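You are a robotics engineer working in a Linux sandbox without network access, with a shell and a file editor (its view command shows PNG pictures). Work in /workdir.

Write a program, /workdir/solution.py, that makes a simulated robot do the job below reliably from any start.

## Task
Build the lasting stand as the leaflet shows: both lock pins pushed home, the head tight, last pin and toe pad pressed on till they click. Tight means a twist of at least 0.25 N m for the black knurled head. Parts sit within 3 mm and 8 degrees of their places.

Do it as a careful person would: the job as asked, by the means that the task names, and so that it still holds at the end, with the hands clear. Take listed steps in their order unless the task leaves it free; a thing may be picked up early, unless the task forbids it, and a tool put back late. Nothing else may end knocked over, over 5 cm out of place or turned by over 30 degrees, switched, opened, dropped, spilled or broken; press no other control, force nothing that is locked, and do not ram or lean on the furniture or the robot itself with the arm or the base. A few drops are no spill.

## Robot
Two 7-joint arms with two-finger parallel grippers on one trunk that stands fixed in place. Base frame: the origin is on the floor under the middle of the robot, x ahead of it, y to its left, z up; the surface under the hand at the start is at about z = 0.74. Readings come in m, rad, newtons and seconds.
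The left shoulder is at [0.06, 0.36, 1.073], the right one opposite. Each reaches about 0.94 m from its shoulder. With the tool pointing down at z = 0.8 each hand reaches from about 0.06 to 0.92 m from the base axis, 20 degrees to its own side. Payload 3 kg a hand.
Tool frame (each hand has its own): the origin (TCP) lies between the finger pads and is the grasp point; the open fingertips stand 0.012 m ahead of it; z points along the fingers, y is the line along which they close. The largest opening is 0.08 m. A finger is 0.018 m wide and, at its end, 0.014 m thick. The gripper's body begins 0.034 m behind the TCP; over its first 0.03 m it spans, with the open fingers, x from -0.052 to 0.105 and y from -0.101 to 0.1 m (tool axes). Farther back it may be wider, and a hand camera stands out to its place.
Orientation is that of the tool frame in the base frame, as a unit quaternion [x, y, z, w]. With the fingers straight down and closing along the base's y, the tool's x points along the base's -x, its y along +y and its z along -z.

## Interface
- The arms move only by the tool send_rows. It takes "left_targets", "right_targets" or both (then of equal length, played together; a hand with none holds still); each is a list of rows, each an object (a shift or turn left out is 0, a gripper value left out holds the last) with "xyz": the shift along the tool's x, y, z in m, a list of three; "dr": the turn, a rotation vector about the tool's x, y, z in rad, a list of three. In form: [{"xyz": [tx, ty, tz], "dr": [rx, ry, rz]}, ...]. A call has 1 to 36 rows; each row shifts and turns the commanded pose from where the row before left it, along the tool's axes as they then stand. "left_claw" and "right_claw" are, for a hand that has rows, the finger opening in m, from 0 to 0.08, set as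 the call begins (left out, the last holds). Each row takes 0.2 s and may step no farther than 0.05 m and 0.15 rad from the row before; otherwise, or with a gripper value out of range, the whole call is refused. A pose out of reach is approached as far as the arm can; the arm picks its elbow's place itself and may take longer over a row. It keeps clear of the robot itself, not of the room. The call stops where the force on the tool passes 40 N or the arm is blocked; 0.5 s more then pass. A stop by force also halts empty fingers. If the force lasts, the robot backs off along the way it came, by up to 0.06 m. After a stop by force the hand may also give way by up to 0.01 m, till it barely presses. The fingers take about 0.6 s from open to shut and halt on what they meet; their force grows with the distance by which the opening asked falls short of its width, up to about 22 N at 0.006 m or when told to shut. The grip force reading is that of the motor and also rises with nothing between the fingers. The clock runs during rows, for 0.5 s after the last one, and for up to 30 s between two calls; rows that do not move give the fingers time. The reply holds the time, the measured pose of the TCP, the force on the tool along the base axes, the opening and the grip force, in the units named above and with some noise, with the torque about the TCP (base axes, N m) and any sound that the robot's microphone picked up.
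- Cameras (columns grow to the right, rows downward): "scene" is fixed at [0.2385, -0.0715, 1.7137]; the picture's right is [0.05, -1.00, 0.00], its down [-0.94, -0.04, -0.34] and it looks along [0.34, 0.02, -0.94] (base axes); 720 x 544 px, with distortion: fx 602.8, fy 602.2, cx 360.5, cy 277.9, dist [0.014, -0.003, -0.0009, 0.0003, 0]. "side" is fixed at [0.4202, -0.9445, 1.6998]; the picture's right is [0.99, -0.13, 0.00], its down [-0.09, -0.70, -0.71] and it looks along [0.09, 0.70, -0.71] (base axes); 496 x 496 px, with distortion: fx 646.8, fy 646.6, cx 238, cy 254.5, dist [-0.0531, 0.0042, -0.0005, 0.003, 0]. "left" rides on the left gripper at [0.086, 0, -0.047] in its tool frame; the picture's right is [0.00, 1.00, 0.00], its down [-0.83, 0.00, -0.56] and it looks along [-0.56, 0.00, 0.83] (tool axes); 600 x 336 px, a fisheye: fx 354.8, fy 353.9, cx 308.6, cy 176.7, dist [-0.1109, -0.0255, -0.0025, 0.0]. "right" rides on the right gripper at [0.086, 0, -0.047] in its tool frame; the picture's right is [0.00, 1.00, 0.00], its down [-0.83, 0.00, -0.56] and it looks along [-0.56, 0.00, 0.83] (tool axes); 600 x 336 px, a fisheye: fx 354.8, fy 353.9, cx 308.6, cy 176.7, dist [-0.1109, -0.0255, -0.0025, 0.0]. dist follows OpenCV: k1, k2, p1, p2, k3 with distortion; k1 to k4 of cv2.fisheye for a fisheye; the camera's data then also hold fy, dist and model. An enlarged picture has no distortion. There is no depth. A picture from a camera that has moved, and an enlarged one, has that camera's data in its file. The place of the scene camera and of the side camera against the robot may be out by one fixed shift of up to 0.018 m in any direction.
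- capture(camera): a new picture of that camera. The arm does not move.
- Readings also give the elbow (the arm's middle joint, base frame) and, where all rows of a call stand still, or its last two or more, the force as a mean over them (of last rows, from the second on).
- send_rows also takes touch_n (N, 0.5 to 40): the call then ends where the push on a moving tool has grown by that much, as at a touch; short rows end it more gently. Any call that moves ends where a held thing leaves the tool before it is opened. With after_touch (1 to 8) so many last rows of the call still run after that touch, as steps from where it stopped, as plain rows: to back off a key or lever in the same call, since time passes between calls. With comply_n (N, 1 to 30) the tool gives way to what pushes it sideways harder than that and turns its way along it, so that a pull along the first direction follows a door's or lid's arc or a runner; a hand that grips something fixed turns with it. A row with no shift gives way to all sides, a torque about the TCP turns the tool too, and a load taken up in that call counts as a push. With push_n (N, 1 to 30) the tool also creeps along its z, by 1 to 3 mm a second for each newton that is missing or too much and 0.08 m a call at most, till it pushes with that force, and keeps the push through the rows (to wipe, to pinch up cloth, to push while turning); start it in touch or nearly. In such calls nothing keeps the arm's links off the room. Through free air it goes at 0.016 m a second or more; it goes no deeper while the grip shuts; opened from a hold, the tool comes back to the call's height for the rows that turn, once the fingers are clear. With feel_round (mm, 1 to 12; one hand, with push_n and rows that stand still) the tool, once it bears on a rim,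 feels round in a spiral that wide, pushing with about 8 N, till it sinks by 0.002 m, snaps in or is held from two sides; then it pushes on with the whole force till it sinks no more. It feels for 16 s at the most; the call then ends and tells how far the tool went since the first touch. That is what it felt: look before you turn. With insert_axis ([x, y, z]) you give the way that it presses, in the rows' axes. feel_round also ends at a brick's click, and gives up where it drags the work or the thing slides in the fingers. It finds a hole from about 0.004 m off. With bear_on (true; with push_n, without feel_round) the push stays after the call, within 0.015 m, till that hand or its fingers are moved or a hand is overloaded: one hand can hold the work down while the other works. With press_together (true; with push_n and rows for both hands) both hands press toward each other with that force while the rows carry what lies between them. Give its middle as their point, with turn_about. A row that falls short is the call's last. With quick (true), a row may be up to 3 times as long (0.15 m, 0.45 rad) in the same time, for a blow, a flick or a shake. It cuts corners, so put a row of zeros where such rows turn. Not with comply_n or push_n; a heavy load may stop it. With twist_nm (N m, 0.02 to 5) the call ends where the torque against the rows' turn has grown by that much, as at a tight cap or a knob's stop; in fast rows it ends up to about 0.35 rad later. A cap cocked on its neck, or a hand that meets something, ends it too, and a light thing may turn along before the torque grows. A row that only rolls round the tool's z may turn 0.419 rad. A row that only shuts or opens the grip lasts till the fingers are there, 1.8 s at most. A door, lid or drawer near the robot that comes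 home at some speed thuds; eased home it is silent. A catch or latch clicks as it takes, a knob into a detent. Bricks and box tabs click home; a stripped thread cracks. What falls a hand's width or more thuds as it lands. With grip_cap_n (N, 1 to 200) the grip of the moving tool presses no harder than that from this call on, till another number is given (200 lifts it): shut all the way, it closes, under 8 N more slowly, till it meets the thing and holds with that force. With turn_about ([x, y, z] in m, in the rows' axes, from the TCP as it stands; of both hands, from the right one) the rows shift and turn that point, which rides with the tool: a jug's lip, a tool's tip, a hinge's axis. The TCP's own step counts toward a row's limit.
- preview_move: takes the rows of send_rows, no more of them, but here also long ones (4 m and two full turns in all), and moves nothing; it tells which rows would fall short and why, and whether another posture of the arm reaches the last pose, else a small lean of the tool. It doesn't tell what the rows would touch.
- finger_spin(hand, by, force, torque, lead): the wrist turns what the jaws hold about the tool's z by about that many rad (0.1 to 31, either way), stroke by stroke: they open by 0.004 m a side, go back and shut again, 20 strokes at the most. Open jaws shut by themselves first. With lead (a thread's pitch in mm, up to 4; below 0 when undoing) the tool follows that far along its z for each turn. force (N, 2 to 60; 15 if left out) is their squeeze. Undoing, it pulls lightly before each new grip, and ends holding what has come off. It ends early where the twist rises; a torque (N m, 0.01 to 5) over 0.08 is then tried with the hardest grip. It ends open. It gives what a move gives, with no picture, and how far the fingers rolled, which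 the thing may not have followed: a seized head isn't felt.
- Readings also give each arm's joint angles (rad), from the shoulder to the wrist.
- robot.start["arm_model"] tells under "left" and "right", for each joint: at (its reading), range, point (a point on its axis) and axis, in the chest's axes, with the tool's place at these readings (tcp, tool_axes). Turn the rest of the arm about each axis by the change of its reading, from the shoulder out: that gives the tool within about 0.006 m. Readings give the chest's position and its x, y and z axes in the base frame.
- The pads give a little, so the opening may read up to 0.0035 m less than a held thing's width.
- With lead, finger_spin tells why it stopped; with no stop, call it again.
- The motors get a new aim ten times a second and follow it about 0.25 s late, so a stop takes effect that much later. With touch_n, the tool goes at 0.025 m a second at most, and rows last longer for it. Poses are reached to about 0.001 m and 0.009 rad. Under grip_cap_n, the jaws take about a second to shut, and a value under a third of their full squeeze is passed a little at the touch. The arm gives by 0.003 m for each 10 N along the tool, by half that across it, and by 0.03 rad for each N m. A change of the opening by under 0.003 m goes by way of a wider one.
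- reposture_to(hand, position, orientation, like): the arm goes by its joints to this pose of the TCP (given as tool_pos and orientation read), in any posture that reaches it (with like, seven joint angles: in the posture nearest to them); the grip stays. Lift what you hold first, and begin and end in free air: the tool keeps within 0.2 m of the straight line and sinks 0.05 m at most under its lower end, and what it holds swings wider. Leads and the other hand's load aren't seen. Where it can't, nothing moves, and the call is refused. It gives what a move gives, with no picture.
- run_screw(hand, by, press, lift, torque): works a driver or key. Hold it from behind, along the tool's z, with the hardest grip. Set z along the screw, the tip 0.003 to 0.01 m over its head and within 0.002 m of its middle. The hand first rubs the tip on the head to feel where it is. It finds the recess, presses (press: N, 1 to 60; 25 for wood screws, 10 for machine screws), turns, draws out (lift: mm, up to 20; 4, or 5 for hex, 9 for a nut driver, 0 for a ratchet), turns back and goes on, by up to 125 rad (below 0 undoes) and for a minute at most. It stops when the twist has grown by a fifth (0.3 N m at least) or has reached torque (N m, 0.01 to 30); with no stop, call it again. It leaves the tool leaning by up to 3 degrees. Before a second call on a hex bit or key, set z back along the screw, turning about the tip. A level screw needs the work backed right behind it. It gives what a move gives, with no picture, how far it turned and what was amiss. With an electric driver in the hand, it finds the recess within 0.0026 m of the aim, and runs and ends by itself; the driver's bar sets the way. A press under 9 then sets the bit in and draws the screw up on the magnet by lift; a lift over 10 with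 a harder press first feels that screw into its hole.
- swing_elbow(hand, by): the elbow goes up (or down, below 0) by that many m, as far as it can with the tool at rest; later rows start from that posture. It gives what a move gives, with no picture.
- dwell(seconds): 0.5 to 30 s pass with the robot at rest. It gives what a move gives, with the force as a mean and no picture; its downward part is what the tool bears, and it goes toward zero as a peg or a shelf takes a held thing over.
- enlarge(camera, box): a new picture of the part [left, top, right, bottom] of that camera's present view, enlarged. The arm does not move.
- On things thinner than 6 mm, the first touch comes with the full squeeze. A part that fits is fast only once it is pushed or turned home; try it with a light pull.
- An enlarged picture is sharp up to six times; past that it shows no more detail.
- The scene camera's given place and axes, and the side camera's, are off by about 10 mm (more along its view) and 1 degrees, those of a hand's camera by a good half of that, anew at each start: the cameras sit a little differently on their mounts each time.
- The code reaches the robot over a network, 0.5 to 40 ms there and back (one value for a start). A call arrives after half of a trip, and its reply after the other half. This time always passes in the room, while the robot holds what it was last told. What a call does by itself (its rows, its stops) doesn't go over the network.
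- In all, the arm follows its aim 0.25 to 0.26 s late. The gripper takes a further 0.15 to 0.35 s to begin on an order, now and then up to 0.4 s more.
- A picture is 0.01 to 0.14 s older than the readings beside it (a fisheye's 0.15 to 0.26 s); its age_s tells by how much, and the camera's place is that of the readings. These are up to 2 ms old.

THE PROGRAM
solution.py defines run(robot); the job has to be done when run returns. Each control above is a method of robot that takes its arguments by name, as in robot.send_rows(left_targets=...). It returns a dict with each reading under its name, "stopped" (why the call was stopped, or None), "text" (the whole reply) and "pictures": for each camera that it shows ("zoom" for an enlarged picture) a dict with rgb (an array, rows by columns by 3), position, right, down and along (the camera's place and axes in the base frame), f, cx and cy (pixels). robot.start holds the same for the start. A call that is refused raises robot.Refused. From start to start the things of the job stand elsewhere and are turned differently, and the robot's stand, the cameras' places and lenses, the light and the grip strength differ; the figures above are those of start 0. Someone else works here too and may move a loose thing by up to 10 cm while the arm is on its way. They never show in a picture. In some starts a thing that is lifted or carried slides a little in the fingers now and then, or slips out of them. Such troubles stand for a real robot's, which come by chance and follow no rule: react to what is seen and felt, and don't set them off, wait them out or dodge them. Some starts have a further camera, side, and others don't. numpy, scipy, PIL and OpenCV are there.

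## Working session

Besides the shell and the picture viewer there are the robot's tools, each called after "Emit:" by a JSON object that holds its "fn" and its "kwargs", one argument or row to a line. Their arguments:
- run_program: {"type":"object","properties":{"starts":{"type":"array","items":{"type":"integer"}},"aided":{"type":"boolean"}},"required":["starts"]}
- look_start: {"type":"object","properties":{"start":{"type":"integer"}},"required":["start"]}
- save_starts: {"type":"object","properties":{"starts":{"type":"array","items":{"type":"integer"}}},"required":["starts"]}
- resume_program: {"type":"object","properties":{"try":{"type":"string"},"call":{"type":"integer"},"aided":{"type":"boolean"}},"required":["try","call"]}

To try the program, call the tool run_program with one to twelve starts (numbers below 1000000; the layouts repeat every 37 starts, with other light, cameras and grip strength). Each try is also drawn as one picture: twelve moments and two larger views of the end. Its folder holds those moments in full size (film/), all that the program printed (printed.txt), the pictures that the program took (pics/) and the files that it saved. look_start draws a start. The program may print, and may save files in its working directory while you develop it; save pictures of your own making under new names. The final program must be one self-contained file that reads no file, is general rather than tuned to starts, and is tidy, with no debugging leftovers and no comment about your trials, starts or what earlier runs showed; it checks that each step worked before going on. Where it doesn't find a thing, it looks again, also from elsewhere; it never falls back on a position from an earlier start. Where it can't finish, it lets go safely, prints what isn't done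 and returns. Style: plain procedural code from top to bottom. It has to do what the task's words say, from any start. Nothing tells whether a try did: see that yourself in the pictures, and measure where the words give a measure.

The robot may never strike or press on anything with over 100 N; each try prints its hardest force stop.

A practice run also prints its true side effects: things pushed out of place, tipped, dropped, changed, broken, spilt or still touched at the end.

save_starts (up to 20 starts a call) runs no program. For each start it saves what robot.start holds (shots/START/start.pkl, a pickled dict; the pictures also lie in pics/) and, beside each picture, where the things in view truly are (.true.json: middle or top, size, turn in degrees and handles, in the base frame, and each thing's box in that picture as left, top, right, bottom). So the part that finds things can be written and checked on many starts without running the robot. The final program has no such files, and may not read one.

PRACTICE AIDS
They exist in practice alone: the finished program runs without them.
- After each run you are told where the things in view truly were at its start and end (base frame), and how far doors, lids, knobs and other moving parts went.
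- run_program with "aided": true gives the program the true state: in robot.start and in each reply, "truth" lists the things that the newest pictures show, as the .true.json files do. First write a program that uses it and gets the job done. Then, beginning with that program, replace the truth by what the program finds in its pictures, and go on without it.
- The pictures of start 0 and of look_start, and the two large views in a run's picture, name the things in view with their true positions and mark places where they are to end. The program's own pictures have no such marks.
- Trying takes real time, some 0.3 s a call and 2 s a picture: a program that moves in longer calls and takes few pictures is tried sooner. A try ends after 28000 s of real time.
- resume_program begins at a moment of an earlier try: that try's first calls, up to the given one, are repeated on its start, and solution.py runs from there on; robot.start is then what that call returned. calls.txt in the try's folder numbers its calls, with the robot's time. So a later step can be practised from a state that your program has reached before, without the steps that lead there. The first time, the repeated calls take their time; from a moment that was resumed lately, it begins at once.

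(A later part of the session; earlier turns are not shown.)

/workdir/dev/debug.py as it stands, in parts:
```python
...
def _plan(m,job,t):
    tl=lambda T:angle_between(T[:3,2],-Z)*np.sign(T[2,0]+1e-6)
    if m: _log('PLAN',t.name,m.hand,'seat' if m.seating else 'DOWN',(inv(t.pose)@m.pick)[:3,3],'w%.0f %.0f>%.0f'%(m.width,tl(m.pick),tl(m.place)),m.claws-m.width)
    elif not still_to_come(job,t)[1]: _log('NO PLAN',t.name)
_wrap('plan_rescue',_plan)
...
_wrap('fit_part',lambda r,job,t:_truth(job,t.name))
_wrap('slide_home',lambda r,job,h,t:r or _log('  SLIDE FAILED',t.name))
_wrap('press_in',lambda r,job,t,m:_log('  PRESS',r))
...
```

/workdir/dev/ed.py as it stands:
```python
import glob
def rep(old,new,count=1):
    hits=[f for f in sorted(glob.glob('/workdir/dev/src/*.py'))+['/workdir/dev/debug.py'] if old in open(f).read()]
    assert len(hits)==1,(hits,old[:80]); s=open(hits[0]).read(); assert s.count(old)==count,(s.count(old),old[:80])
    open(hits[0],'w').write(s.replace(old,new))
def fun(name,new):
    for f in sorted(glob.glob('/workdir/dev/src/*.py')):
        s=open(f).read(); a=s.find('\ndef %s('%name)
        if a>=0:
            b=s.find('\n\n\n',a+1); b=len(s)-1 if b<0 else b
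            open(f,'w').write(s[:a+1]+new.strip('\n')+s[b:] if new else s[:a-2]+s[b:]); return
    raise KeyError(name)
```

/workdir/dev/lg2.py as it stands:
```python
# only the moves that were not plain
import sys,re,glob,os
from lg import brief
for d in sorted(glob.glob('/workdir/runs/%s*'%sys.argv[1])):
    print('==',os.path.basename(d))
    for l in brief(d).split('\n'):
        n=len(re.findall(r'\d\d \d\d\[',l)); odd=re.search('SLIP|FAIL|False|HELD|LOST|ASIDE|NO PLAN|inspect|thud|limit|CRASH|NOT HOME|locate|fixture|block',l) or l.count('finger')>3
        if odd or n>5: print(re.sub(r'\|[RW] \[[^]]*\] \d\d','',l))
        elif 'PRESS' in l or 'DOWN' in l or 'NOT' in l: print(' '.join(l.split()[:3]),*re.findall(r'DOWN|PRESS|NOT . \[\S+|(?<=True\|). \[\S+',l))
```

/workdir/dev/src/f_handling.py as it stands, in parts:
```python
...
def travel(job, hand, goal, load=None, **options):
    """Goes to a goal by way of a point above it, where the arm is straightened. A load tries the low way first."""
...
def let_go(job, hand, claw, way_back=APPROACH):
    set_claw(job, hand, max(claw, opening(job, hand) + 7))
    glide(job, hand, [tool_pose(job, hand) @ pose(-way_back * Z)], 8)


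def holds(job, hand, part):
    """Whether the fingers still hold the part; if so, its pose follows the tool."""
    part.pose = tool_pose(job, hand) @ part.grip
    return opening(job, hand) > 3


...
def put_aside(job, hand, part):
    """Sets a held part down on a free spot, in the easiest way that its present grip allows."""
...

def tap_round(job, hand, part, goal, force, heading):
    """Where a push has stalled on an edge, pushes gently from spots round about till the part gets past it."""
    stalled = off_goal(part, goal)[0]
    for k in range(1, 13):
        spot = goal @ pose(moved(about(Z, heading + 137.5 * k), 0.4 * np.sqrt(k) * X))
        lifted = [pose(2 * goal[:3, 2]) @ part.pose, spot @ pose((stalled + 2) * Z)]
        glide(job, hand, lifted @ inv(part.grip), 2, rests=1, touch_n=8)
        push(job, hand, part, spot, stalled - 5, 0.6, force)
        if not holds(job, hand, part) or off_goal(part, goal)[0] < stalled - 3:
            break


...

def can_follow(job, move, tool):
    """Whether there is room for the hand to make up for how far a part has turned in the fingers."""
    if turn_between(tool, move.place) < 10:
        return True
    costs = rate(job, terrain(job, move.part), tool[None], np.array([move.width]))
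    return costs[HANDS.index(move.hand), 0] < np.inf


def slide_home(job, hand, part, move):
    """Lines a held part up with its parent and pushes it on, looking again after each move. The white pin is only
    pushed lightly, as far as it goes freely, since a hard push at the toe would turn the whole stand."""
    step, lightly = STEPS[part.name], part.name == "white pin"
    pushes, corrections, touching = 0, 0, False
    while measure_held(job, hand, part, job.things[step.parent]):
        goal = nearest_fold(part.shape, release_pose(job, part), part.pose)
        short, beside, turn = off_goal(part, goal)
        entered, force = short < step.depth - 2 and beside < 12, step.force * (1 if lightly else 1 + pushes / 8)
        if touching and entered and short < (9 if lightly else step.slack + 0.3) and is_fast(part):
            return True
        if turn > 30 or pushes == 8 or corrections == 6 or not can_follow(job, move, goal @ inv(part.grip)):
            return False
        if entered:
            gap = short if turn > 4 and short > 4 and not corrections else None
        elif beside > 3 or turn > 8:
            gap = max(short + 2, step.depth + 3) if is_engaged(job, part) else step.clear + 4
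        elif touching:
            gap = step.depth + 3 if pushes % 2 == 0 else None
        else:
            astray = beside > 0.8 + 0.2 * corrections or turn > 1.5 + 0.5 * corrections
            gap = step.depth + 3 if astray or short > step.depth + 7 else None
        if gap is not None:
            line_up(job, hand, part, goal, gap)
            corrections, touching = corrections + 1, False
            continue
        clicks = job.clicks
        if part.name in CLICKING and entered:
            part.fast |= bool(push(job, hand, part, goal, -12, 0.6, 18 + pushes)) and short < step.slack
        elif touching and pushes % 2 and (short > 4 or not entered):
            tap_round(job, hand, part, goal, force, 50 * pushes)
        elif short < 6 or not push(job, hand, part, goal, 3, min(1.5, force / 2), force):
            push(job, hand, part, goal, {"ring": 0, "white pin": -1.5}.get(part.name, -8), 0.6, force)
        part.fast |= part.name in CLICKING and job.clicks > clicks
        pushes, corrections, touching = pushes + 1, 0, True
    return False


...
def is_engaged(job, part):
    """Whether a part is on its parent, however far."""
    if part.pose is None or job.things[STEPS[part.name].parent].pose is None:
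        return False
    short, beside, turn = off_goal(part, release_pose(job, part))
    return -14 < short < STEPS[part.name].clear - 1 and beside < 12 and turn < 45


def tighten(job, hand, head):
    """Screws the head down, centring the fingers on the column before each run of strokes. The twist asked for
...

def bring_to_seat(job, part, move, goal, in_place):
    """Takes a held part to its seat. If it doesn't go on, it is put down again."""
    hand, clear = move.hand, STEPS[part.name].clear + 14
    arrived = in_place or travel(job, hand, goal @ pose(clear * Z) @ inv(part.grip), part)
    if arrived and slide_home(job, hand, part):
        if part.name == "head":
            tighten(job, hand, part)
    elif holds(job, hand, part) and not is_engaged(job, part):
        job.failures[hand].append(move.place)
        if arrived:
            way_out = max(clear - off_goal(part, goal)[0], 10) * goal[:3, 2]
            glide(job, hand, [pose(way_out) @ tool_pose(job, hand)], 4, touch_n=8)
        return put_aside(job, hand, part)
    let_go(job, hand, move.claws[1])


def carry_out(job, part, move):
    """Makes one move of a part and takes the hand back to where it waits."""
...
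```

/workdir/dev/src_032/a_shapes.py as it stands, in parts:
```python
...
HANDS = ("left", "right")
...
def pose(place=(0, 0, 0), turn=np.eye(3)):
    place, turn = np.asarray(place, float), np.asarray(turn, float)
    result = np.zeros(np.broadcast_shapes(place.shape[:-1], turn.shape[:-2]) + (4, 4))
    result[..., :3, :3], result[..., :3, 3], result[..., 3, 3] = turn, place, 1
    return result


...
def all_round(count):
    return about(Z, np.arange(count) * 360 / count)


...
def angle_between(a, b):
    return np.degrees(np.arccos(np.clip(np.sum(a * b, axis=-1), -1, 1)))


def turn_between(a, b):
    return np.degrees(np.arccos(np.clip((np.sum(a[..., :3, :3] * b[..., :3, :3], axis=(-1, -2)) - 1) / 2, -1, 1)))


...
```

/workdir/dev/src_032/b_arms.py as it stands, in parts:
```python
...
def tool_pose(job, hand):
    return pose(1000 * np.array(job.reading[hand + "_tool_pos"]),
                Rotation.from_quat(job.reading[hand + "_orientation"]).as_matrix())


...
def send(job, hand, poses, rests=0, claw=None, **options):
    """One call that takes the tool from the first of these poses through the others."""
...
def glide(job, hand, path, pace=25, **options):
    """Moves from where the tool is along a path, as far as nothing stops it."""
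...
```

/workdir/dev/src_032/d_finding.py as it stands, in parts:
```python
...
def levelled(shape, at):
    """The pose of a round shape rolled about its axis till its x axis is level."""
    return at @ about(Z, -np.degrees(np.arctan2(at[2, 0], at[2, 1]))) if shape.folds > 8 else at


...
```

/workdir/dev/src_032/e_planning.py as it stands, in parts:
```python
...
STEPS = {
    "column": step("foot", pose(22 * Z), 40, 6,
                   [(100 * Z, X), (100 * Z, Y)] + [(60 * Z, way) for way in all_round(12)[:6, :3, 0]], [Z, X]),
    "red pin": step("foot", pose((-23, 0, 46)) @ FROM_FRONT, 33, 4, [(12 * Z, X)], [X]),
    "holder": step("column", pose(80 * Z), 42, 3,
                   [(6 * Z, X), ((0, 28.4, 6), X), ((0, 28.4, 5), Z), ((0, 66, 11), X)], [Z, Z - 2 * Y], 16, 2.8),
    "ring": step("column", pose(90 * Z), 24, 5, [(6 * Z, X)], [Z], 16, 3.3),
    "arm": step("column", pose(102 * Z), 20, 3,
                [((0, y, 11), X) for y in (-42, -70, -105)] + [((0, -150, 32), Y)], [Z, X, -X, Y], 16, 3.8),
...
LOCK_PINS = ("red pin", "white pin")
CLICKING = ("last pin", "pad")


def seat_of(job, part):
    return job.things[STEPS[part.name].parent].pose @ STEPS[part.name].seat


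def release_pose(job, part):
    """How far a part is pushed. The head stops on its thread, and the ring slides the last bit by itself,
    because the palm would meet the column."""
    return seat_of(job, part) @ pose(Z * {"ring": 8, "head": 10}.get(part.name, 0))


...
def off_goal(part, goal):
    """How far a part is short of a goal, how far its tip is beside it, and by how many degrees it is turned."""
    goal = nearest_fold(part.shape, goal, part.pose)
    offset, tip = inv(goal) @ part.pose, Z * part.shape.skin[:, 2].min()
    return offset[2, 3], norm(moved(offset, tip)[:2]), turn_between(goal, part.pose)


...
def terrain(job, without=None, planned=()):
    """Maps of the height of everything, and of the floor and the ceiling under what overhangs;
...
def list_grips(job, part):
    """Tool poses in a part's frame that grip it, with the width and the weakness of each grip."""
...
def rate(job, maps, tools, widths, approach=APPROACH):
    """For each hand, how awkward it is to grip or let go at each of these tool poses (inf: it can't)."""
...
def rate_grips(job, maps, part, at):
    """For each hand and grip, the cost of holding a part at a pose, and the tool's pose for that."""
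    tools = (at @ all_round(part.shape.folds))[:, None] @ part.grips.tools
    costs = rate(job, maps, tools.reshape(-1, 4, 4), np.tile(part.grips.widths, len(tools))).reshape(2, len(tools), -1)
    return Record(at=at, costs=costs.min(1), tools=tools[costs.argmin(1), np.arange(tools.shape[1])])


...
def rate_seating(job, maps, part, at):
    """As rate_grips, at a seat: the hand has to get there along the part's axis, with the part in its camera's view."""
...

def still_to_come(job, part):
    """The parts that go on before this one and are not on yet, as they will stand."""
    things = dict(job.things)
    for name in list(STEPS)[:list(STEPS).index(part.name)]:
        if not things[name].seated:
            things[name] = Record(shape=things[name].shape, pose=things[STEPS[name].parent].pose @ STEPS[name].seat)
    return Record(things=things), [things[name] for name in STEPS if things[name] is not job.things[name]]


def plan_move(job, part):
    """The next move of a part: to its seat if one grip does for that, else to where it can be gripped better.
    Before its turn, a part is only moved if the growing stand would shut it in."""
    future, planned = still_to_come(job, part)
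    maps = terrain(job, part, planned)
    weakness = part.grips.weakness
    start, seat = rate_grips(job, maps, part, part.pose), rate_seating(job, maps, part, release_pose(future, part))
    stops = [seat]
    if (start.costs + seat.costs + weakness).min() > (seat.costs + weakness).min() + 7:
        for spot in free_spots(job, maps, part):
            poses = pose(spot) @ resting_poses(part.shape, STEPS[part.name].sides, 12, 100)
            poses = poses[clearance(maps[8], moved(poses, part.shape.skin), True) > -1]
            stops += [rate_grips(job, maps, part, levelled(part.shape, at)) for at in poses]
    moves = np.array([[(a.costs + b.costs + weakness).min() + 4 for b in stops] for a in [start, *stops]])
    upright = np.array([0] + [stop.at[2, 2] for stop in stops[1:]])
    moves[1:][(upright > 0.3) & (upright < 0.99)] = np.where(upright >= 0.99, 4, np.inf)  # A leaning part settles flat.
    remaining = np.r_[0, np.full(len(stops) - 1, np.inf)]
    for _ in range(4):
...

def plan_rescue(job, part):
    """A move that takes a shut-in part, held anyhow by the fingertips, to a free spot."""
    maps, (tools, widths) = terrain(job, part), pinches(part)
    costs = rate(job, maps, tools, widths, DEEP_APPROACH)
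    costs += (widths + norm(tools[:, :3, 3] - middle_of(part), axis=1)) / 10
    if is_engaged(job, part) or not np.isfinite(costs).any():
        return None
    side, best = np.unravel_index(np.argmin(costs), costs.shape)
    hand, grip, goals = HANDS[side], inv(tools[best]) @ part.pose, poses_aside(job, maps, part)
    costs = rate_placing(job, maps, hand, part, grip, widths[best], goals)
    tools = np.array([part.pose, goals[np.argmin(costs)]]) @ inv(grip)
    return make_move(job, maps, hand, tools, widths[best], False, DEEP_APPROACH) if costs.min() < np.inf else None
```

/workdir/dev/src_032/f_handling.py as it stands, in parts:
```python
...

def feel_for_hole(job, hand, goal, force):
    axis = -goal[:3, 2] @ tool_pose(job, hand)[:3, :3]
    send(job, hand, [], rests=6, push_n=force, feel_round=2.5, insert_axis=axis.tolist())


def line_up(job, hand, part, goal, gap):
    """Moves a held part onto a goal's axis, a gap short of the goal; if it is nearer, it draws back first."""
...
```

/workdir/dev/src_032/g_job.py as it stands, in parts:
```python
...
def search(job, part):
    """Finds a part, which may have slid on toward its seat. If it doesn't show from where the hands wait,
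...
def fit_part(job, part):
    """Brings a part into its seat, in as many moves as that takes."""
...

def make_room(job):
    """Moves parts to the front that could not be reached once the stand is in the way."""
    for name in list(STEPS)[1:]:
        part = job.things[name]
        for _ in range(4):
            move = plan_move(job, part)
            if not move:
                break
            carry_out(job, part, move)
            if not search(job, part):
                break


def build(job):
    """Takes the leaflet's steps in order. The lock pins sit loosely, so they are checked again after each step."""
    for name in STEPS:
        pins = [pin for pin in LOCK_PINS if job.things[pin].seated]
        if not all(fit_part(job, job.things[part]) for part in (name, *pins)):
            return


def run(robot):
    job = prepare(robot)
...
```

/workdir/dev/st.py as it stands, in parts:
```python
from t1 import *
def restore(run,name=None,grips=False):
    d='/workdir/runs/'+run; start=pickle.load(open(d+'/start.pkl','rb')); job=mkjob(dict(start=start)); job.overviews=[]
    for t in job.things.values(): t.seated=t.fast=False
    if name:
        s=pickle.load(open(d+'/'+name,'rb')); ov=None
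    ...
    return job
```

```bash
cd /workdir/dev && cat > /tmp/e.py <<'E'
import sys; sys.path.insert(0,'/workdir/dev')
from ed import *
rep('''def tap_round(''','''def feel_for_hole(job, hand, goal, force):
    axis = -goal[:3, 2] @ tool_pose(job, hand)[:3, :3]
    send(job, hand, [], rests=6, push_n=force, feel_round=2.5, insert_axis=axis.tolist())


def tap_round(''')
fun('can_follow','''def can_follow(job, part, move, goal):
    """Whether the hand has the room to make up for how far a part has turned in the fingers."""
    tool = goal @ inv(part.grip)
    if turn_between(tool, move.place) < 10:
        return True
    return rate(job, terrain(job, part), tool[None], np.array([move.width]))[HANDS.index(move.hand), 0] < np.inf
''')
rep('''def slide_home(job, hand, part, move):''','''def slide_home(job, part, move):''')
rep('''    step, lightly = STEPS[part.name], part.name == "white pin"
''','''    hand, step, lightly = move.hand, STEPS[part.name], part.name == "white pin"
''')
rep('can_follow(job, move, goal @ inv(part.grip))','can_follow(job, part, move, goal)')
rep('step.force * (1 if lightly else 1 + pushes / 8)','step.force * (1 + pushes / (20 if lightly else 6))')
rep('''        clicks = job.clicks
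''','''        clicks, stalled = job.clicks, touching and pushes % 2 and (short > 4 or not entered)
''')
rep('''        elif touching and pushes % 2 and (short > 4 or not entered):
            tap_round(job, hand, part, goal, force, 50 * pushes)
''','''        elif stalled and (part.name in GENTLE or pushes == 3):
            tap_round(job, hand, part, goal, force, 50 * pushes)
        elif stalled:
            feel_for_hole(job, hand, goal, force)
''')
rep('''CLICKING = ("last pin", "pad")
''','''CLICKING = ("last pin", "pad")
GENTLE = ("arm", "white pin")
BULKY = ("column", "holder", "arm", "post")
''')
rep('''pose(102 * Z), 20, 3,''','''pose(102 * Z), 20, 2,''')
fun('bring_to_seat','''def draw_off(job, hand, part):
    """Draws a held part back from its parent, unless it is far enough on to stay there, or sticks."""
    step, goal = STEPS[part.name], release_pose(job, part)
    short = off_goal(part, goal)[0]
    if short > step.depth / 2 or not is_engaged(job, part):
        glide(job, hand, [pose(max(step.clear + 14 - short, 10) * goal[:3, 2]) @ tool_pose(job, hand)], 4, touch_n=8)


def bring_to_seat(job, part, move, goal, in_place):
    """Takes a held part to its seat. If it doesn't go on, it is put down again."""
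    hand, clear = move.hand, STEPS[part.name].clear + 14
    arrived = in_place or travel(job, hand, goal @ pose(clear * Z) @ inv(part.grip), part)
    if arrived and slide_home(job, part, move):
        if part.name == "head":
            tighten(job, hand, part)
    elif holds(job, hand, part):
        job.failures[hand].append(move.place)
        if arrived:
            draw_off(job, hand, part)
        if holds(job, hand, part) and not is_engaged(job, part):
            return put_aside(job, hand, part)
    let_go(job, hand, move.claws[1])
''')
fun('still_to_come','''def still_to_come(job, part):
    """The table when it is this part's turn, and the parts that will have gone on by then, as they will stand."""
    things = dict(job.things)
    for name in list(STEPS)[:list(STEPS).index(part.name)]:
        if not things[name].seated:
            things[name] = Record(shape=things[name].shape, pose=things[STEPS[name].parent].pose @ STEPS[name].seat)
    return Record(things=things), [things[name] for name in STEPS if things[name] is not job.things[name]]


def with_play(planned):
    """Planned parts at the ends of the play that they will have."""
    return [Record(shape=part.shape, pose=pose(shift + 3 * Z) @ part.pose)
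            for part in planned for shift in 8 * all_round(4)[:, :3, 0]]
''')
rep('''    maps = terrain(job, part, planned)
    weakness = part.grips.weakness
    start, seat = rate_grips(job, maps, part, part.pose), rate_seating(job, maps, part, release_pose(future, part))
    stops = [seat]
''','''    maps = terrain(job, part, planned)
    seat = rate_seating(job, maps, part, release_pose(future, part))
    if planned:
        maps = terrain(job, part, with_play(planned))
    start, stops, weakness = rate_grips(job, maps, part, part.pose), [seat], part.grips.weakness
''')
rep('''def plan_rescue(''','''def will_be_shut_in(job, part):
    future, planned = still_to_come(job, part)
    return rate_grips(job, terrain(future, part, with_play(planned)), part, part.pose).costs.min() == np.inf


def plan_rescue(''')
fun('make_room','''def make_room(job, names):
    """Moves those of these parts to the front that could not be reached once the stand is in the way."""
    for part in map(job.things.get, names):
        for _ in range(4):
            if part.pose is None and not search(job, part):
                break
            move = plan_move(job, part)
            if not move and job.things["column"].seated and will_be_shut_in(job, part):
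                move = plan_rescue(job, part)
            if not move:
                break
            carry_out(job, part, move)
            search(job, part)
''')
fun('build','''def build(job):
    """Takes the leaflet's steps in order. The lock pins sit loosely, so they are checked again after each step."""
    for done, name in enumerate(STEPS):
        if name in BULKY:
            make_room(job, list(STEPS)[done + 1:])
        pins = [pin for pin in LOCK_PINS if job.things[pin].seated]
        if not all(fit_part(job, job.things[part]) for part in (name, *pins)):
            return
''')
E
python3 /tmp/e.py; grep -n "def known_things" -A4 src/*.py; sed -i "s/^_wrap('slide_home',lambda r,job,h,t:/_wrap('slide_home',lambda r,job,t,m:/" debug.py; cat t1.py | head -20; cat mk.sh; cat lg.py
```

```text
src/c_seeing.py:129:def known_things(job):
src/c_seeing.py-130-    return [thing for thing in job.things.values() if thing.pose is not None]
src/c_seeing.py-131-
src/c_seeing.py-132-
src/c_seeing.py-133-def visible_edges(job, view, thing):
from off import *
K=kit_shapes(); B,Fi=gripper_shapes()
def mkjob(d):
    st=d['start']
    job=Record(clicks=0,failures={h:[] for h in HANDS},robot=Record(start=st,enlarge=None),reading=dict(st),overviews={},arms={h:read_arm(st,h) for h in HANDS},body=B,finger=Fi,things={n:Record(name=n,shape=s,pose=None,grip=None,seated=False,fast=False) for n,s in K.items()},mounts={h:Record(pose=HAND_CAMERA) for h in HANDS})
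    job.mounts['scene']=Record(pose=camera_pose(st['pictures']['scene'])); return job
def cal(job,d):
    foot=job.things['foot']; foot.pose=pose(d['S']+(1,-1,0)); board=job.things['board']
    V=views_of(job,d,'cal')+views_of(job,d,'foot')
    for v in V:
        c=resampled(v,2); best=None
        for o in (lattice((30,30,0),15) if v.camera=='scene' else lattice((8,8,0),8)):
            c.pose=pose(o); adjust(job,[c],[foot],[unknown(c,10,.1)],(8,5,3,2)); s=edge_support(job,[c],foot)[0][0]
            if best is None or s>best[0]: best=(s,c.pose)
        v.pose=best[1]; adjust(job,[v],[foot],[unknown(v,10,.6)])
    U=[unknown(foot,(30,30,.3),(.01,.01,10))]+[unknown(job.mounts[h],6,.5) for h in HANDS]+[unknown(job.mounts['scene'],15,1)]
    adjust(job,V,[foot],U+[wobble(v) for v in V],(1,1,.7,.5))
    board.pose=foot.pose; U+=[unknown(board,(3,3,.3),(.01,.01,1))]
    V+=views_of(job,d,'tile','scene')
    adjust(job,V,[foot,board],U+[wobble(v) for v in V],(1.5,1,.7,.5))
#!/bin/bash
cd /workdir/dev
if [ "$1" = final ]; then cat src/*.py > ../solution.py; else cat src/*.py debug.py > ../solution.py; fi
if [ -n "$1" ] && [ "$1" != final ]; then sed -i "s#^RESUME=None#RESUME='/workdir/runs/$1'#" ../solution.py; fi
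python3 -m py_compile ../solution.py; python3 -m pyflakes ../solution.py 2>/dev/null | head; rm -rf ../__pycache__
import sys,re,glob,os
def brief(d,a=0,b=1e9,level=1):
    out=[]; began=False
    for l in open(d+'/log.txt'):
        m=re.match(r'\s*(\d+) (.*)',l)
        if not m: continue
        t=int(m[1]); s=re.sub(r'\s+',' ',m[2]).strip().replace('[ ','[').replace(' ]',']')
        if not a<=t<=b: continue
        if re.search(r'fixture (tray|leaf|foot 0\.[6-9])|repost . None|travel True|^locate.* 0\.[6-9]\d$|calibrate True',s): continue
        s=re.sub(r' F \[[^]]*\]| ?slid \[[^]]*\] \[[^]]*\]|; the commanded pose.*measured one|stopped in row \d+ \((left|right) han?d?\)?:?| real \d+$|send_r ','',s)
        s=s.replace('it sank and bears again, or is held from two sides','sank').replace('held sh ','').replace(' off ','').replace('the twist at the wrist rose to the torque asked for','TIGHT').replace('heard: ','').replace('the held thing left the tool','SLIP')
        s=re.sub(r' op [\d.]+$','',s); s=re.sub(r'\b0\.(\d\d)\b',r'\1',s); s=re.sub(r'\.( |\])',r'\1',s); s=re.sub(r' +',' ',s)
        if s.startswith('PLAN'): s=re.sub(r' \[16 16\]|(?<=left) seat|(?<=right) seat','',s[5:]); out.append('\n%d %s:'%(t,s))
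        elif s.startswith('pick True'): pass
        elif 'HOME' in s: out.append(re.sub(r' (False|True)$','',s).replace('HOME red pin','R').replace('HOME white pin','W')+'|')
        else: out.append(s+'|')
    return ''.join(out)
if __name__=='__main__':
    for d in sorted(glob.glob('/workdir/runs/%s*'%sys.argv[1])): print('==',os.path.basename(d),brief(d,*map(int,sys.argv[2:])))
```

```bash
cd /workdir/dev && export OMP_NUM_THREADS=1 OPENBLAS_NUM_THREADS=1; python3 - <<'E'
import sys; sys.path.insert(0,'/workdir/dev')
from ed import *
rep('''        make_room(job)
        build(job)''','''        build(job)''')
E
./mk.sh; cat > t13.py <<'E'
from st import *
import glob,os
G={}
def desc(m):
    tl=lambda T:angle_between(T[:3,2],-Z)*np.sign(T[2,0]+1e-6)
    return '%s%.0f>%.0f'%(m.hand[0],tl(m.pick),tl(m.place))
def sim(job):
    o=[]; te=0
    for n in STEPS:
        t=job.things[n]
        if n not in G: G[n]=list_grips(job,t)
        t.grips=G[n]
    for k,name in enumerate(STEPS):
        t0=time.time()
        if name in BULKY:
            for n in list(STEPS)[k+1:]:
                t=job.things[n]
                for _ in range(4):
                    m=plan_move(job,t); r=''
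                    if not m and job.things['column'].seated and will_be_shut_in(job,t): m=plan_rescue(job,t); r='RESCUE'
                    if not m:
                        if r: o.append('NORESCUE '+n)
                        break
                    o.append('EARLY%s %s %s'%(r,n,desc(m))); t.pose=levelled(t.shape,m.place@inv(m.pick)@t.pose)
        te+=time.time()-t0
        t=job.things[name]; c=0
        for c in range(5):
            t.pose=levelled(t.shape,t.pose); m=plan_move(job,t)
            if m is None: o.append('NONE '+name); break
            t.pose=m.place@inv(m.pick)@t.pose
            if m.seating: break
        o.append(name[:2]+'+'*c); t.pose=seat_of(job,t); t.seated=True
    return ' '.join(o)+' early %.0fs'%te
if __name__=='__main__':
  for d in sorted(glob.glob('/workdir/runs/03[02]_*')+glob.glob('/workdir/runs/02[79]_*'))[int(sys.argv[1])::2]:
    f=sorted(glob.glob(d+'/st_*'))[0]
    print(os.path.basename(d),sim(restore(os.path.basename(d),os.path.basename(f))),flush=True)
E
(python3 t13.py 0 > /tmp/o0 2>&1 &  python3 t13.py 1 > /tmp/o1 2>&1; wait); cat /tmp/o0 /tmp/o1
```

```text
Still running in the background as job /tmp/bash_jobs.1000/c04aea06ec32 (pid 6857).
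```

```bash
cat /tmp/o0 /tmp/o1
```

```text
027_start111 co re ho+ ri ar he la po wh pa early 53s
027_start114 co re ho ri ar he la po wh pa early 32s
029_start116 co re ho ri ar he la po wh pa early 39s
029_start120 co re ho+ ri ar he la po wh pa early 44s
029_start123 EARLY ring r-0>0 co re ho+ ri ar he la po wh pa early 42s
030_start118 co re EARLY head r10>10 ho ri ar+ he la po wh pa early 59s
030_start123 EARLY ring l-0>0 co re ho ri ar he la po wh pa early 38s
030_start137 EARLY head r15>45 co re ho ri ar he la po wh pa early 54s
032_start122 co re+ EARLY pad r25>25 ho ri ar he+ la po wh pa early 71s
032_start136 co re ho ri ar he+ la po wh pa early 46s
032_start141 co re ho ri ar he+ la po wh pa early 50s
032_start144 co re ho ri ar he la po wh pa early 42s
027_start113 co re ho ri ar he la po wh pa early 39s
027_start115 co re+ ho ri ar he+ la po wh pa early 44s
029_start117 EARLY head l20>20 co re+ ho ri ar+ he la po wh pa early 59s
029_start121 co re ho ri ar he+ la po wh pa early 48s
029_start133 EARLY ring l-25>-25 co re ho ri ar he+ la po wh pa early 50s
030_start121 co re ho ri ar he+ la po wh pa early 52s
030_start126 EARLY head l1>0 co re ho+ ri ar he la po wh pa early 52s
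030_start145 EARLY ring l-5>-5 co re ho ri ar he++ la po wh pa early 48s
032_start129 co re ho+ ri ar he+ la po wh pa early 50s
032_start138 co re ho ri ar+ he la po wh pa early 53s
032_start142 EARLY head l10>10 co re+ ho ri ar he la po wh pa early 49s
032_start146 co re ho ri ar he++ la po wh pa early 47s
```

Emit:
{"fn": "run_program", "kwargs": {
  "starts": [129,122,142,112,119,124,125,127]
}}

```text
start 129: the program ran to its end; ended at 964 s after 651 calls; force stops 0; side effects: none; picture: runs/033_start129/film.png
truly, at the start (base frame, m): steel column middle [0.742, -0.098, 0.823], turned -26.0 degrees; red lock pin middle [0.525, -0.17, 0.765], turned -90.0 degrees; yellow tack holder middle [0.444, 0.211, 0.762], turned 117.0 degrees; brass height ring middle [0.564, 0.225, 0.76], turned 82.0 degrees; blue toe arm middle [0.503, 0.017, 0.775], turned -90.0 degrees; square toe post middle [0.69, -0.18, 0.801], turned -90.0 degrees; white lock pin middle [0.52, -0.24, 0.765], turned -90.0 degrees; black knurled head middle [0.626, -0.376, 0.758], turned 9.0 degrees; steel last pin middle [0.69, -0.28, 0.792], turned -90.0 degrees; rubber toe pad middle [0.782, -0.187, 0.756], turned 128.0 degrees; green cast foot middle [0.625, 0.021, 0.785], turned -90.0 degrees; stand kit board middle [0.605, 0.02, 0.759], turned -90.0 degrees; black heel top piece middle [0.708, -0.407, 0.759], turned 0.0 degrees; orange heel lift middle [0.703, -0.488, 0.758], turned 0.0 degrees; left-foot cork filler middle [0.814, -0.406, 0.757], turned 0.0 degrees; stand leaflet middle [0.935, 0.132, 0.873], turned -97.0 degrees
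truly, at the end (base frame, m): steel column middle [0.625, 0.064, 0.846], turned -90.0 degrees; red lock pin middle [0.605, 0.066, 0.799], turned -91.0 degrees; yellow tack holder middle [0.625, 0.101, 0.868], turned -90.0 degrees; brass height ring middle [0.625, 0.063, 0.872], turned 38.0 degrees; blue toe arm middle [0.625, -0.01, 0.898], turned -90.0 degrees; square toe post middle [0.624, -0.087, 0.928], turned -91.0 degrees; white lock pin middle [0.606, -0.087, 0.902], turned -90.0 degrees; black knurled head middle [0.625, 0.063, 0.916], turned 135.0 degrees; steel last pin middle [0.625, 0.062, 0.95], turned -81.0 degrees; rubber toe pad middle [0.624, -0.089, 0.977], turned -91.0 degrees; orange heel lift middle [0.703, -0.488, 0.758], turned 0.0 degrees; black heel top piece middle [0.708, -0.407, 0.759], turned 0.0 degrees
The stand is built.

start 122: the program ran to its end; ended at 963 s after 628 calls; force stops 0; side effects: none; picture: runs/033_start122/film.png
truly, at the start (base frame, m): steel column middle [0.82, 0.083, 0.823], turned 78.0 degrees; red lock pin middle [0.625, -0.12, 0.765], turned -90.0 degrees; yellow tack holder middle [0.668, 0.337, 0.765], turned 13.0 degrees; brass height ring middle [0.724, 0.441, 0.755], turned 63.0 degrees; blue toe arm middle [0.555, 0.193, 0.775], turned -89.0 degrees; square toe post middle [0.79, -0.13, 0.801], turned -90.0 degrees; white lock pin middle [0.62, -0.19, 0.765], turned -90.0 degrees; black knurled head middle [0.84, -0.207, 0.77], turned -32.0 degrees; steel last pin middle [0.79, -0.23, 0.792], turned -90.0 degrees; rubber toe pad middle [0.823, -0.001, 0.763], turned 13.0 degrees; black heel top piece middle [0.807, -0.357, 0.759], turned 0.0 degrees; orange heel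 lift middle [0.803, -0.438, 0.758], turned 0.0 degrees; left-foot cork filler middle [0.913, -0.357, 0.757], turned 0.0 degrees; green cast foot middle [0.725, 0.071, 0.785], turned -90.0 degrees; cream heel lift middle [0.883, -0.438, 0.758], turned 0.0 degrees; stand kit board middle [0.705, 0.07, 0.759], turned -90.0 degrees
truly, at the end (base frame, m): steel column middle [0.725, 0.113, 0.846], turned 90.0 degrees; red lock pin middle [0.706, 0.114, 0.8], turned -90.0 degrees; yellow tack holder middle [0.725, 0.15, 0.868], turned -90.0 degrees; brass height ring middle [0.726, 0.113, 0.872], turned -104.0 degrees; blue toe arm middle [0.725, 0.039, 0.898], turned -91.0 degrees; square toe post middle [0.725, -0.038, 0.928], turned -91.0 degrees; white lock pin middle [0.706, -0.037, 0.902], turned -90.0 degrees; black knurled head middle [0.726, 0.112, 0.916], turned 91.0 degrees; steel last pin middle [0.726, 0.111, 0.95], turned -101.0 degrees; rubber toe pad middle [0.725, -0.039, 0.977], turned -90.0 degrees
The stand is built.

start 142: the program ran to its end; ended at 887 s after 596 calls; force stops 0; side effects: none; picture: runs/033_start142/film.png
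truly, at the start (base frame, m): steel column middle [0.694, 0.342, 0.823], turned -89.0 degrees; red lock pin middle [0.525, -0.12, 0.765], turned -90.0 degrees; yellow tack holder middle [0.454, 0.312, 0.765], turned 175.0 degrees; brass height ring middle [0.645, 0.41, 0.76], turned 31.0 degrees; blue toe arm middle [0.431, -0.044, 0.767], turned -94.0 degrees; square toe post middle [0.69, -0.13, 0.801], turned -90.0 degrees; white lock pin middle [0.52, -0.19, 0.765], turned -90.0 degrees; black knurled head middle [0.73, 0.126, 0.77], turned -80.0 degrees; steel last pin middle [0.69, -0.23, 0.792], turned -90.0 degrees; rubber toe pad middle [0.56, -0.308, 0.755], turned -87.0 degrees; black heel top piece middle [0.707, -0.357, 0.759], turned 0.0 degrees; orange heel lift middle [0.703, -0.438, 0.758], turned 0.0 degrees; left-foot cork filler middle [0.814, -0.356, 0.757], turned 0.0 degrees; cream heel lift middle [0.783, -0.438, 0.758], turned 0.0 degrees; green cast foot middle [0.625, 0.071, 0.785], turned -90.0 degrees; left-foot parts board middle [0.825, -0.456, 0.747], turned -90.0 degrees
truly, at the end (base frame, m): steel column middle [0.625, 0.114, 0.846], turned -90.0 degrees; red lock pin middle [0.606, 0.116, 0.799], turned -91.0 degrees; yellow tack holder middle [0.626, 0.151, 0.868], turned -91.0 degrees; brass height ring middle [0.625, 0.113, 0.872], turned 49.0 degrees; blue toe arm middle [0.624, 0.04, 0.898], turned -91.0 degrees; square toe post middle [0.622, -0.037, 0.928], turned -91.0 degrees; white lock pin middle [0.603, -0.036, 0.902], turned -92.0 degrees; black knurled head middle [0.625, 0.113, 0.916], turned -23.0 degrees; steel last pin middle [0.625, 0.112, 0.95], turned -163.0 degrees; rubber toe pad middle [0.621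, -0.038, 0.977], turned -91.0 degrees; orange heel lift middle [0.703, -0.438, 0.758], turned 0.0 degrees; black heel top piece middle [0.707, -0.357, 0.759], turned 0.0 degrees
The stand is built.

start 112: the program ran to its end; ended at 836 s after 593 calls; force stops 0; side effects: none; picture: runs/033_start112/film.png
truly, at the start (base frame, m): steel column middle [0.543, 0.239, 0.823], turned -29.0 degrees; red lock pin middle [0.525, -0.12, 0.765], turned -90.0 degrees; yellow tack holder middle [0.575, 0.35, 0.765], turned -47.0 degrees; brass height ring middle [0.717, 0.424, 0.76], turned 155.0 degrees; blue toe arm middle [0.504, 0.089, 0.775], turned 75.0 degrees; square toe post middle [0.69, -0.13, 0.801], turned -90.0 degrees; white lock pin middle [0.52, -0.19, 0.765], turned -90.0 degrees; black knurled head middle [0.778, -0.078, 0.756], turned -66.0 degrees; steel last pin middle [0.69, -0.23, 0.792], turned -90.0 degrees; rubber toe pad middle [0.489, -0.248, 0.763], turned -71.0 degrees; green cast foot middle [0.625, 0.071, 0.785], turned -90.0 degrees; black heel top piece middle [0.707, -0.357, 0.759], turned 0.0 degrees; stand kit board middle [0.605, 0.07, 0.759], turned -90.0 degrees; stand leaflet middle [0.878, 0.208, 0.873], turned -90.0 degrees; left-foot cork filler middle [0.814, -0.356, 0.757], turned 0.0 degrees; orange heel lift middle [0.703, -0.438, 0.758], turned 0.0 degrees
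truly, at the end (base frame, m): steel column middle [0.625, 0.114, 0.846], turned -90.0 degrees; red lock pin middle [0.606, 0.115, 0.799], turned -89.0 degrees; yellow tack holder middle [0.625, 0.15, 0.868], turned -90.0 degrees; brass height ring middle [0.625, 0.113, 0.872], turned -110.0 degrees; blue toe arm middle [0.625, 0.04, 0.898], turned -90.0 degrees; square toe post middle [0.624, -0.038, 0.928], turned -91.0 degrees; white lock pin middle [0.606, -0.037, 0.902], turned -92.0 degrees; black knurled head middle [0.625, 0.113, 0.916], turned -84.0 degrees; steel last pin middle [0.625, 0.112, 0.95], turned -28.0 degrees; rubber toe pad middle [0.624, -0.039, 0.977], turned -91.0 degrees; orange heel lift middle [0.703, -0.438, 0.758], turned 0.0 degrees; black heel top piece middle [0.707, -0.357, 0.759], turned 0.0 degrees
The stand is built.

start 119: the program ran to its end; ended at 904 s after 624 calls; force stops 0; side effects: none; picture: runs/033_start119/film.png
truly, at the start (base frame, m): steel column middle [0.734, 0.084, 0.823], turned 146.0 degrees; red lock pin middle [0.525, -0.12, 0.765], turned -90.0 degrees; yellow tack holder middle [0.539, 0.372, 0.765], turned -37.0 degrees; brass height ring middle [0.692, 0.414, 0.76], turned 143.0 degrees; blue toe arm middle [0.486, 0.174, 0.775], turned 90.0 degrees; square toe post middle [0.69, -0.13, 0.801], turned -90.0 degrees; white lock pin middle [0.52, -0.19, 0.765], turned -90.0 degrees; black knurled head middle [0.75, -0.082, 0.77], turned 12.0 degrees; steel last pin middle [0.69, -0.23, 0.792], turned -90.0 degrees; rubber toe pad middle [0.594, -0.193, 0.763], turned -170.0 degrees; green cast foot middle [0.625, 0.071, 0.785], turned -90.0 degrees; stand kit board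 middle [0.605, 0.07, 0.759], turned -90.0 degrees; black heel top piece middle [0.707, -0.357, 0.759], turned 0.0 degrees; left-foot cork filler middle [0.814, -0.356, 0.757], turned 0.0 degrees; orange heel lift middle [0.703, -0.438, 0.758], turned 0.0 degrees
truly, at the end (base frame, m): steel column middle [0.625, 0.114, 0.846], turned 90.0 degrees; red lock pin middle [0.605, 0.115, 0.799], turned -91.0 degrees; yellow tack holder middle [0.626, 0.15, 0.868], turned -90.0 degrees; brass height ring middle [0.625, 0.113, 0.872], turned -176.0 degrees; blue toe arm middle [0.625, 0.04, 0.898], turned -90.0 degrees; square toe post middle [0.625, -0.038, 0.928], turned -90.0 degrees; white lock pin middle [0.606, -0.037, 0.902], turned -90.0 degrees; black knurled head middle [0.625, 0.113, 0.916], turned -125.0 degrees; steel last pin middle [0.625, 0.112, 0.95], turned 67.0 degrees; rubber toe pad middle [0.625, -0.039, 0.977], turned 90.0 degrees; orange heel lift middle [0.703, -0.438, 0.758], turned 0.0 degrees; black heel top piece middle [0.707, -0.357, 0.759], turned 0.0 degrees
The stand is built.

start 124: the program ran to its end; ended at 889 s after 588 calls; force stops 0; side effects: none; picture: runs/033_start124/film.png
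truly, at the start (base frame, m): steel column middle [0.554, 0.282, 0.823], turned 84.0 degrees; red lock pin middle [0.575, -0.12, 0.765], turned -90.0 degrees; yellow tack holder middle [0.477, 0.189, 0.751], turned 88.0 degrees; brass height ring middle [0.589, 0.344, 0.76], turned 129.0 degrees; blue toe arm middle [0.777, 0.008, 0.775], turned -93.0 degrees; square toe post middle [0.74, -0.13, 0.801], turned -90.0 degrees; white lock pin middle [0.57, -0.19, 0.765], turned -90.0 degrees; black knurled head middle [0.63, -0.221, 0.77], turned -175.0 degrees; steel last pin middle [0.74, -0.23, 0.792], turned -90.0 degrees; rubber toe pad middle [0.625, -0.285, 0.763], turned 19.0 degrees; green cast foot middle [0.675, 0.071, 0.785], turned -90.0 degrees; stand kit board middle [0.655, 0.07, 0.759], turned -90.0 degrees; black heel top piece middle [0.757, -0.357, 0.759], turned 0.0 degrees; orange heel lift middle [0.753, -0.438, 0.758], turned 0.0 degrees; left-foot cork filler middle [0.864, -0.356, 0.757], turned 0.0 degrees
truly, at the end (base frame, m): steel column middle [0.676, 0.114, 0.846], turned 90.0 degrees; red lock pin middle [0.656, 0.116, 0.799], turned -92.0 degrees; yellow tack holder middle [0.677, 0.151, 0.868], turned -91.0 degrees; brass height ring middle [0.676, 0.113, 0.872], turned 143.0 degrees; blue toe arm middle [0.676, 0.04, 0.898], turned -91.0 degrees; square toe post middle [0.675, -0.037, 0.928], turned -91.0 degrees; white lock pin middle [0.656, -0.037, 0.902], turned -89.0 degrees; black knurled head middle [0.676, 0.113, 0.916], turned -175.0 degrees; steel last pin middle [0.676, 0.112, 0.95], turned 171.0 degrees; rubber toe pad middle [0.675, -0.038, 0.977], turned -91.0 degrees; orange heel lift middle [0.753, -0.438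, 0.758], turned 0.0 degrees; black heel top piece middle [0.757, -0.357, 0.759], turned 0.0 degrees
The stand is built.

start 125: the program ran to its end; ended at 869 s after 635 calls; force stops 0; side effects: none; picture: runs/033_start125/film.png
truly, at the start (base frame, m): steel column middle [0.734, 0.174, 0.823], turned 120.0 degrees; red lock pin middle [0.525, -0.07, 0.765], turned -90.0 degrees; yellow tack holder middle [0.572, 0.473, 0.765], turned -9.0 degrees; brass height ring middle [0.529, 0.315, 0.76], turned -10.0 degrees; blue toe arm middle [0.749, -0.029, 0.775], turned -89.0 degrees; square toe post middle [0.69, -0.08, 0.801], turned -90.0 degrees; white lock pin middle [0.52, -0.14, 0.765], turned -90.0 degrees; black knurled head middle [0.627, -0.123, 0.77], turned -55.0 degrees; steel last pin middle [0.69, -0.18, 0.792], turned -90.0 degrees; rubber toe pad middle [0.772, -0.221, 0.757], turned 138.0 degrees; green cast foot middle [0.625, 0.121, 0.785], turned -90.0 degrees; black heel top piece middle [0.707, -0.307, 0.759], turned 0.0 degrees; stand kit board middle [0.605, 0.12, 0.759], turned -90.0 degrees; orange heel lift middle [0.703, -0.388, 0.758], turned 0.0 degrees; left-foot cork filler middle [0.814, -0.306, 0.757], turned 0.0 degrees; cream heel lift middle [0.783, -0.388, 0.758], turned 0.0 degrees
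truly, at the end (base frame, m): steel column middle [0.628, 0.165, 0.846], turned -87.0 degrees; red lock pin middle [0.608, 0.165, 0.799], turned -85.0 degrees; yellow tack holder middle [0.626, 0.202, 0.868], turned -87.0 degrees; brass height ring middle [0.628, 0.165, 0.872], turned -45.0 degrees; blue toe arm middle [0.632, 0.091, 0.898], turned -88.0 degrees; square toe post middle [0.635, 0.014, 0.928], turned -88.0 degrees; white lock pin middle [0.616, 0.013, 0.902], turned -88.0 degrees; black knurled head middle [0.629, 0.163, 0.916], turned -162.0 degrees; steel last pin middle [0.629, 0.163, 0.95], turned -127.0 degrees; rubber toe pad middle [0.635, 0.012, 0.977], turned 92.0 degrees; orange heel lift middle [0.703, -0.388, 0.758], turned 0.0 degrees; black heel top piece middle [0.707, -0.307, 0.759], turned 0.0 degrees
The stand is built.

start 127: the program ran to its end; ended at 773 s after 516 calls; force stops 0; side effects: none; picture: runs/033_start127/film.png
truly, at the start (base frame, m): steel column middle [0.577, 0.119, 0.823], turned -101.0 degrees; red lock pin middle [0.475, -0.22, 0.765], turned -90.0 degrees; yellow tack holder middle [0.479, 0.235, 0.765], turned 35.0 degrees; brass height ring middle [0.663, 0.242, 0.76], turned 175.0 degrees; blue toe arm middle [0.412, 0.05, 0.775], turned 103.0 degrees; square toe post middle [0.64, -0.23, 0.801], turned -90.0 degrees; white lock pin middle [0.47, -0.29, 0.765], turned -90.0 degrees; black knurled head middle [0.367, -0.096, 0.756], turned 67.0 degrees; steel last pin middle [0.64, -0.33, 0.792], turned -90.0 degrees; rubber toe pad middle [0.38, -0.202, 0.756], turned -131.0 degrees; black heel top piece middle [0.658, -0.457, 0.759], turned 0.0 degrees; stand kit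 board middle [0.555, -0.03, 0.759], turned -90.0 degrees; green cast foot middle [0.575, -0.029, 0.785], turned -90.0 degrees; left-foot cork filler middle [0.764, -0.456, 0.757], turned 0.0 degrees; stand leaflet middle [0.871, 0.058, 0.873], turned -101.0 degrees; orange heel lift middle [0.653, -0.538, 0.758], turned 0.0 degrees
truly, at the end (base frame, m): steel column middle [0.575, 0.014, 0.846], turned -90.0 degrees; red lock pin middle [0.556, 0.015, 0.799], turned -91.0 degrees; yellow tack holder middle [0.576, 0.051, 0.868], turned -91.0 degrees; brass height ring middle [0.575, 0.013, 0.872], turned -155.0 degrees; blue toe arm middle [0.575, -0.06, 0.898], turned -91.0 degrees; square toe post middle [0.575, -0.137, 0.928], turned -91.0 degrees; white lock pin middle [0.556, -0.136, 0.902], turned -91.0 degrees; black knurled head middle [0.576, 0.013, 0.916], turned 161.0 degrees; steel last pin middle [0.576, 0.012, 0.95], turned -21.0 degrees; rubber toe pad middle [0.575, -0.138, 0.977], turned -90.0 degrees; black heel top piece middle [0.658, -0.457, 0.759], turned 0.0 degrees; orange heel lift middle [0.653, -0.538, 0.758], turned 0.0 degrees; cream heel lift middle [0.733, -0.538, 0.758], turned 0.0 degrees; left-foot cork filler middle [0.764, -0.456, 0.757], turned 0.0 degrees
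The stand is built.
```

```bash
cd /workdir/dev; cp -r src src_033; python3 lg2.py 033 | cut -c1-520; python3 lg.py 033 | grep -E "^[0-9]+ arm (left|right) \[" | cut -c1-300
```

```text
== 033_start112
707 white pin NOT W [4.4
762 white pin PRESS W [1.1
== 033_start119
326 arm left [-0 -38.7 18.1] w22 15>15:73 76[49.4 1.4 0.6]|73 78[22.5 0.5 0.6]|l 2.00 |74 73[17.4 0.5 0.5]|l 2.33 |l 2.33 |74 74[13.8 1.1 0.2]|l 2.67 |73 77[4.9 1.2 0.4]|l 3.00 |73 79[0.9 0 0.3]|HOME arm [2.2 0.5 4.1] 95|
743 white pin NOT W [6.4
827 white pin PRESS W [1
== 033_start122
inspect ring 27 [-117 -306 12]|
197 pad right DOWN
443 head right DOWN
489 head left NOT R [2
712 red pin PRESS R [1
837 white pin NOT W [5.9
887 white pin PRESS W [1
== 033_start124
225 holder right DOWN
342 ring left [-0 -0 15] w40 3>-0:pick False 09 op 56.30 gf 10|
== 033_start125
inspect pad 35 [-6 -297 24]|
146 red pin right [0 -10.4 18] w22 -30>-30:travel False right [1 -0.1 0.1] joints [1.2 0.4 -0.6 2.4 -1.5 0.1 2.1] dev [-0.4 -0.2 0.2 -0.2 -1.6 0.2 1.3]|pick False 80 op 37.80 gf 10|
286 ring left [0 0.8 15] w40 -5>-5:pick False 04 op 56.10 gf 10|inspect ring 08 [-95 150 13]|
360 arm left NOT R [6.8
426 red pin PRESS R [1.1
== 033_start127
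== 033_start129
201 holder right DOWN
430 head right DOWN
482 head left [0 -0 19] w37 -1>0:pick False 02 op 53.30 gf 20|inspect head 35 [-131 88 20]|
827 white pin left [0 -9.8 18.9] w22 34>35:87 94[37.5 1.9 0.2]|85 92[26 0.3 0.4]|l 2.00 |85 92[15.2 0.6 0.4]|81 91[12.3 0.9 0]|l 2.20 |80 84[11.7 0.8 0.3]|68 87[7.2 1.1 1.3]|NOT W [7.5 1.6 6.4] 80|
887 white pin PRESS W [1
== 033_start142
49 head left DOWN
190 red pin DOWN
773 white pin left [-6.9 0 17.8] w22 40>40:75 93[38.3 0.5 2.1]|85 93[25.8 2.1 1.3]|85 93[25.7 0.4 0.4]|l 2.00 |83 93[17.4 0.6 0.4]|l 2.10 |82 91[12.5 0.6 0.2]|l 2.20 |79 93[0.6 0.7 0.8]|
308 arm left [0 -37.6 14.8] w22 10>10:72 76[51.5 1.1 0.9]|72 77[22.7 0.2 0.2]|l 2.00 |72 78[4.8 0.4 0.3]|l 2.33 |l 2.33 |72 77[0.9 1.2 0.2]|HOME arm [2.5 0.2 2.9] 72|R [0.9 1.2 2.7] 82|
326 arm left [-0 -38.7 18.1] w22 15>15:73 76[49.4 1.4 0.6]|73 78[22.5 0.5 0.6]|l 2.00 |74 73[17.4 0.5 0.5]|l 2.33 |l 2.33 |74 74[13.8 1.1 0.2]|l 2.67 |73 77[4.9 1.2 0.4]|l 3.00 |73 79[0.9 0 0.3]|HOME arm [2.2 0.5 4.1] 95|R [0.9 1.8 3.6] 81|
370 arm left [0 -37.5 17.4] w22 5>5:77 71[50.8 1 0.3]|76 72[22.8 0.5 0.4]|l 2.00 |76 74[14.5 0.7 0.2]|l 2.33 |76 70[10.4 0.9 0.2]|l 2.67 |76 75[0.8 0.4 0.3]|HOME arm [2.3 0.1 3.8] 94|R [1.6 1.5 2.9] 83|
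404 arm left [0 -37 17] w22 1>-0:86 76[49.9 2.3 0.4]|86 71[22.8 0.4 0.2]|l 2.00 |86 71[17.9 1.3 0.4]|86 72[12 0.8 0.4]|l 2.67 |90 73[0.9 0.4 0.2]|HOME arm [2.4 0.2 4.1] 94|R [1.1 1.3 3] 81|
360 arm left [0 -37 20] w22 0>0:91 75[51.2 1.5 1]|92 75[23.4 0.9 0.3]|l 2.00 |91 74[16.9 0.1 0.3]|92 71[11.5 0.4 0.2]|l 2.67 |91 76[1.2 0.3 0.2]|HOME arm [2.2 0.4 4.8] 94|NOT R [6.8 2.7 5.5] 47|
296 arm right [0 -40.7 18.7] w22 30>30:75 75[52.1 1.9 0.6]|74 78[22.7 0.1 0.3]|r 2.00 |74 76[17.1 1.5 0.3]|75 70[13.8 0.6 0.4]|r 2.67 |74 71[1.4 0.4 0.2]|HOME arm [1.1 0.3 4.2] 91|R [1 1 3.2] 83|
356 arm left [0 -53.8 21.5] w22 30>30:78 71[50.3 0.3 0.6]|76 73[22.7 0.3 0.3]|l 2.00 |75 64[4.4 0.6 2.8]|l 2.33 |l 2.33 |75 74[2.2 0.5 2.8]|HOME arm [2.1 0.2 3.6] 95|R [1.2 1.5 3] 82|
388 arm left [-0 -38.1 23.4] w22 27>5:78 73[52.5 1.3 0.6]|78 76[23 1.6 0.2]|79 78[22 0.3 0.4]|l 2.00 |77 76[0.9 0.6 0.4]|HOME arm [2.5 0.4 4.2] 93|R [1.1 1.7 3.5] 81|
```

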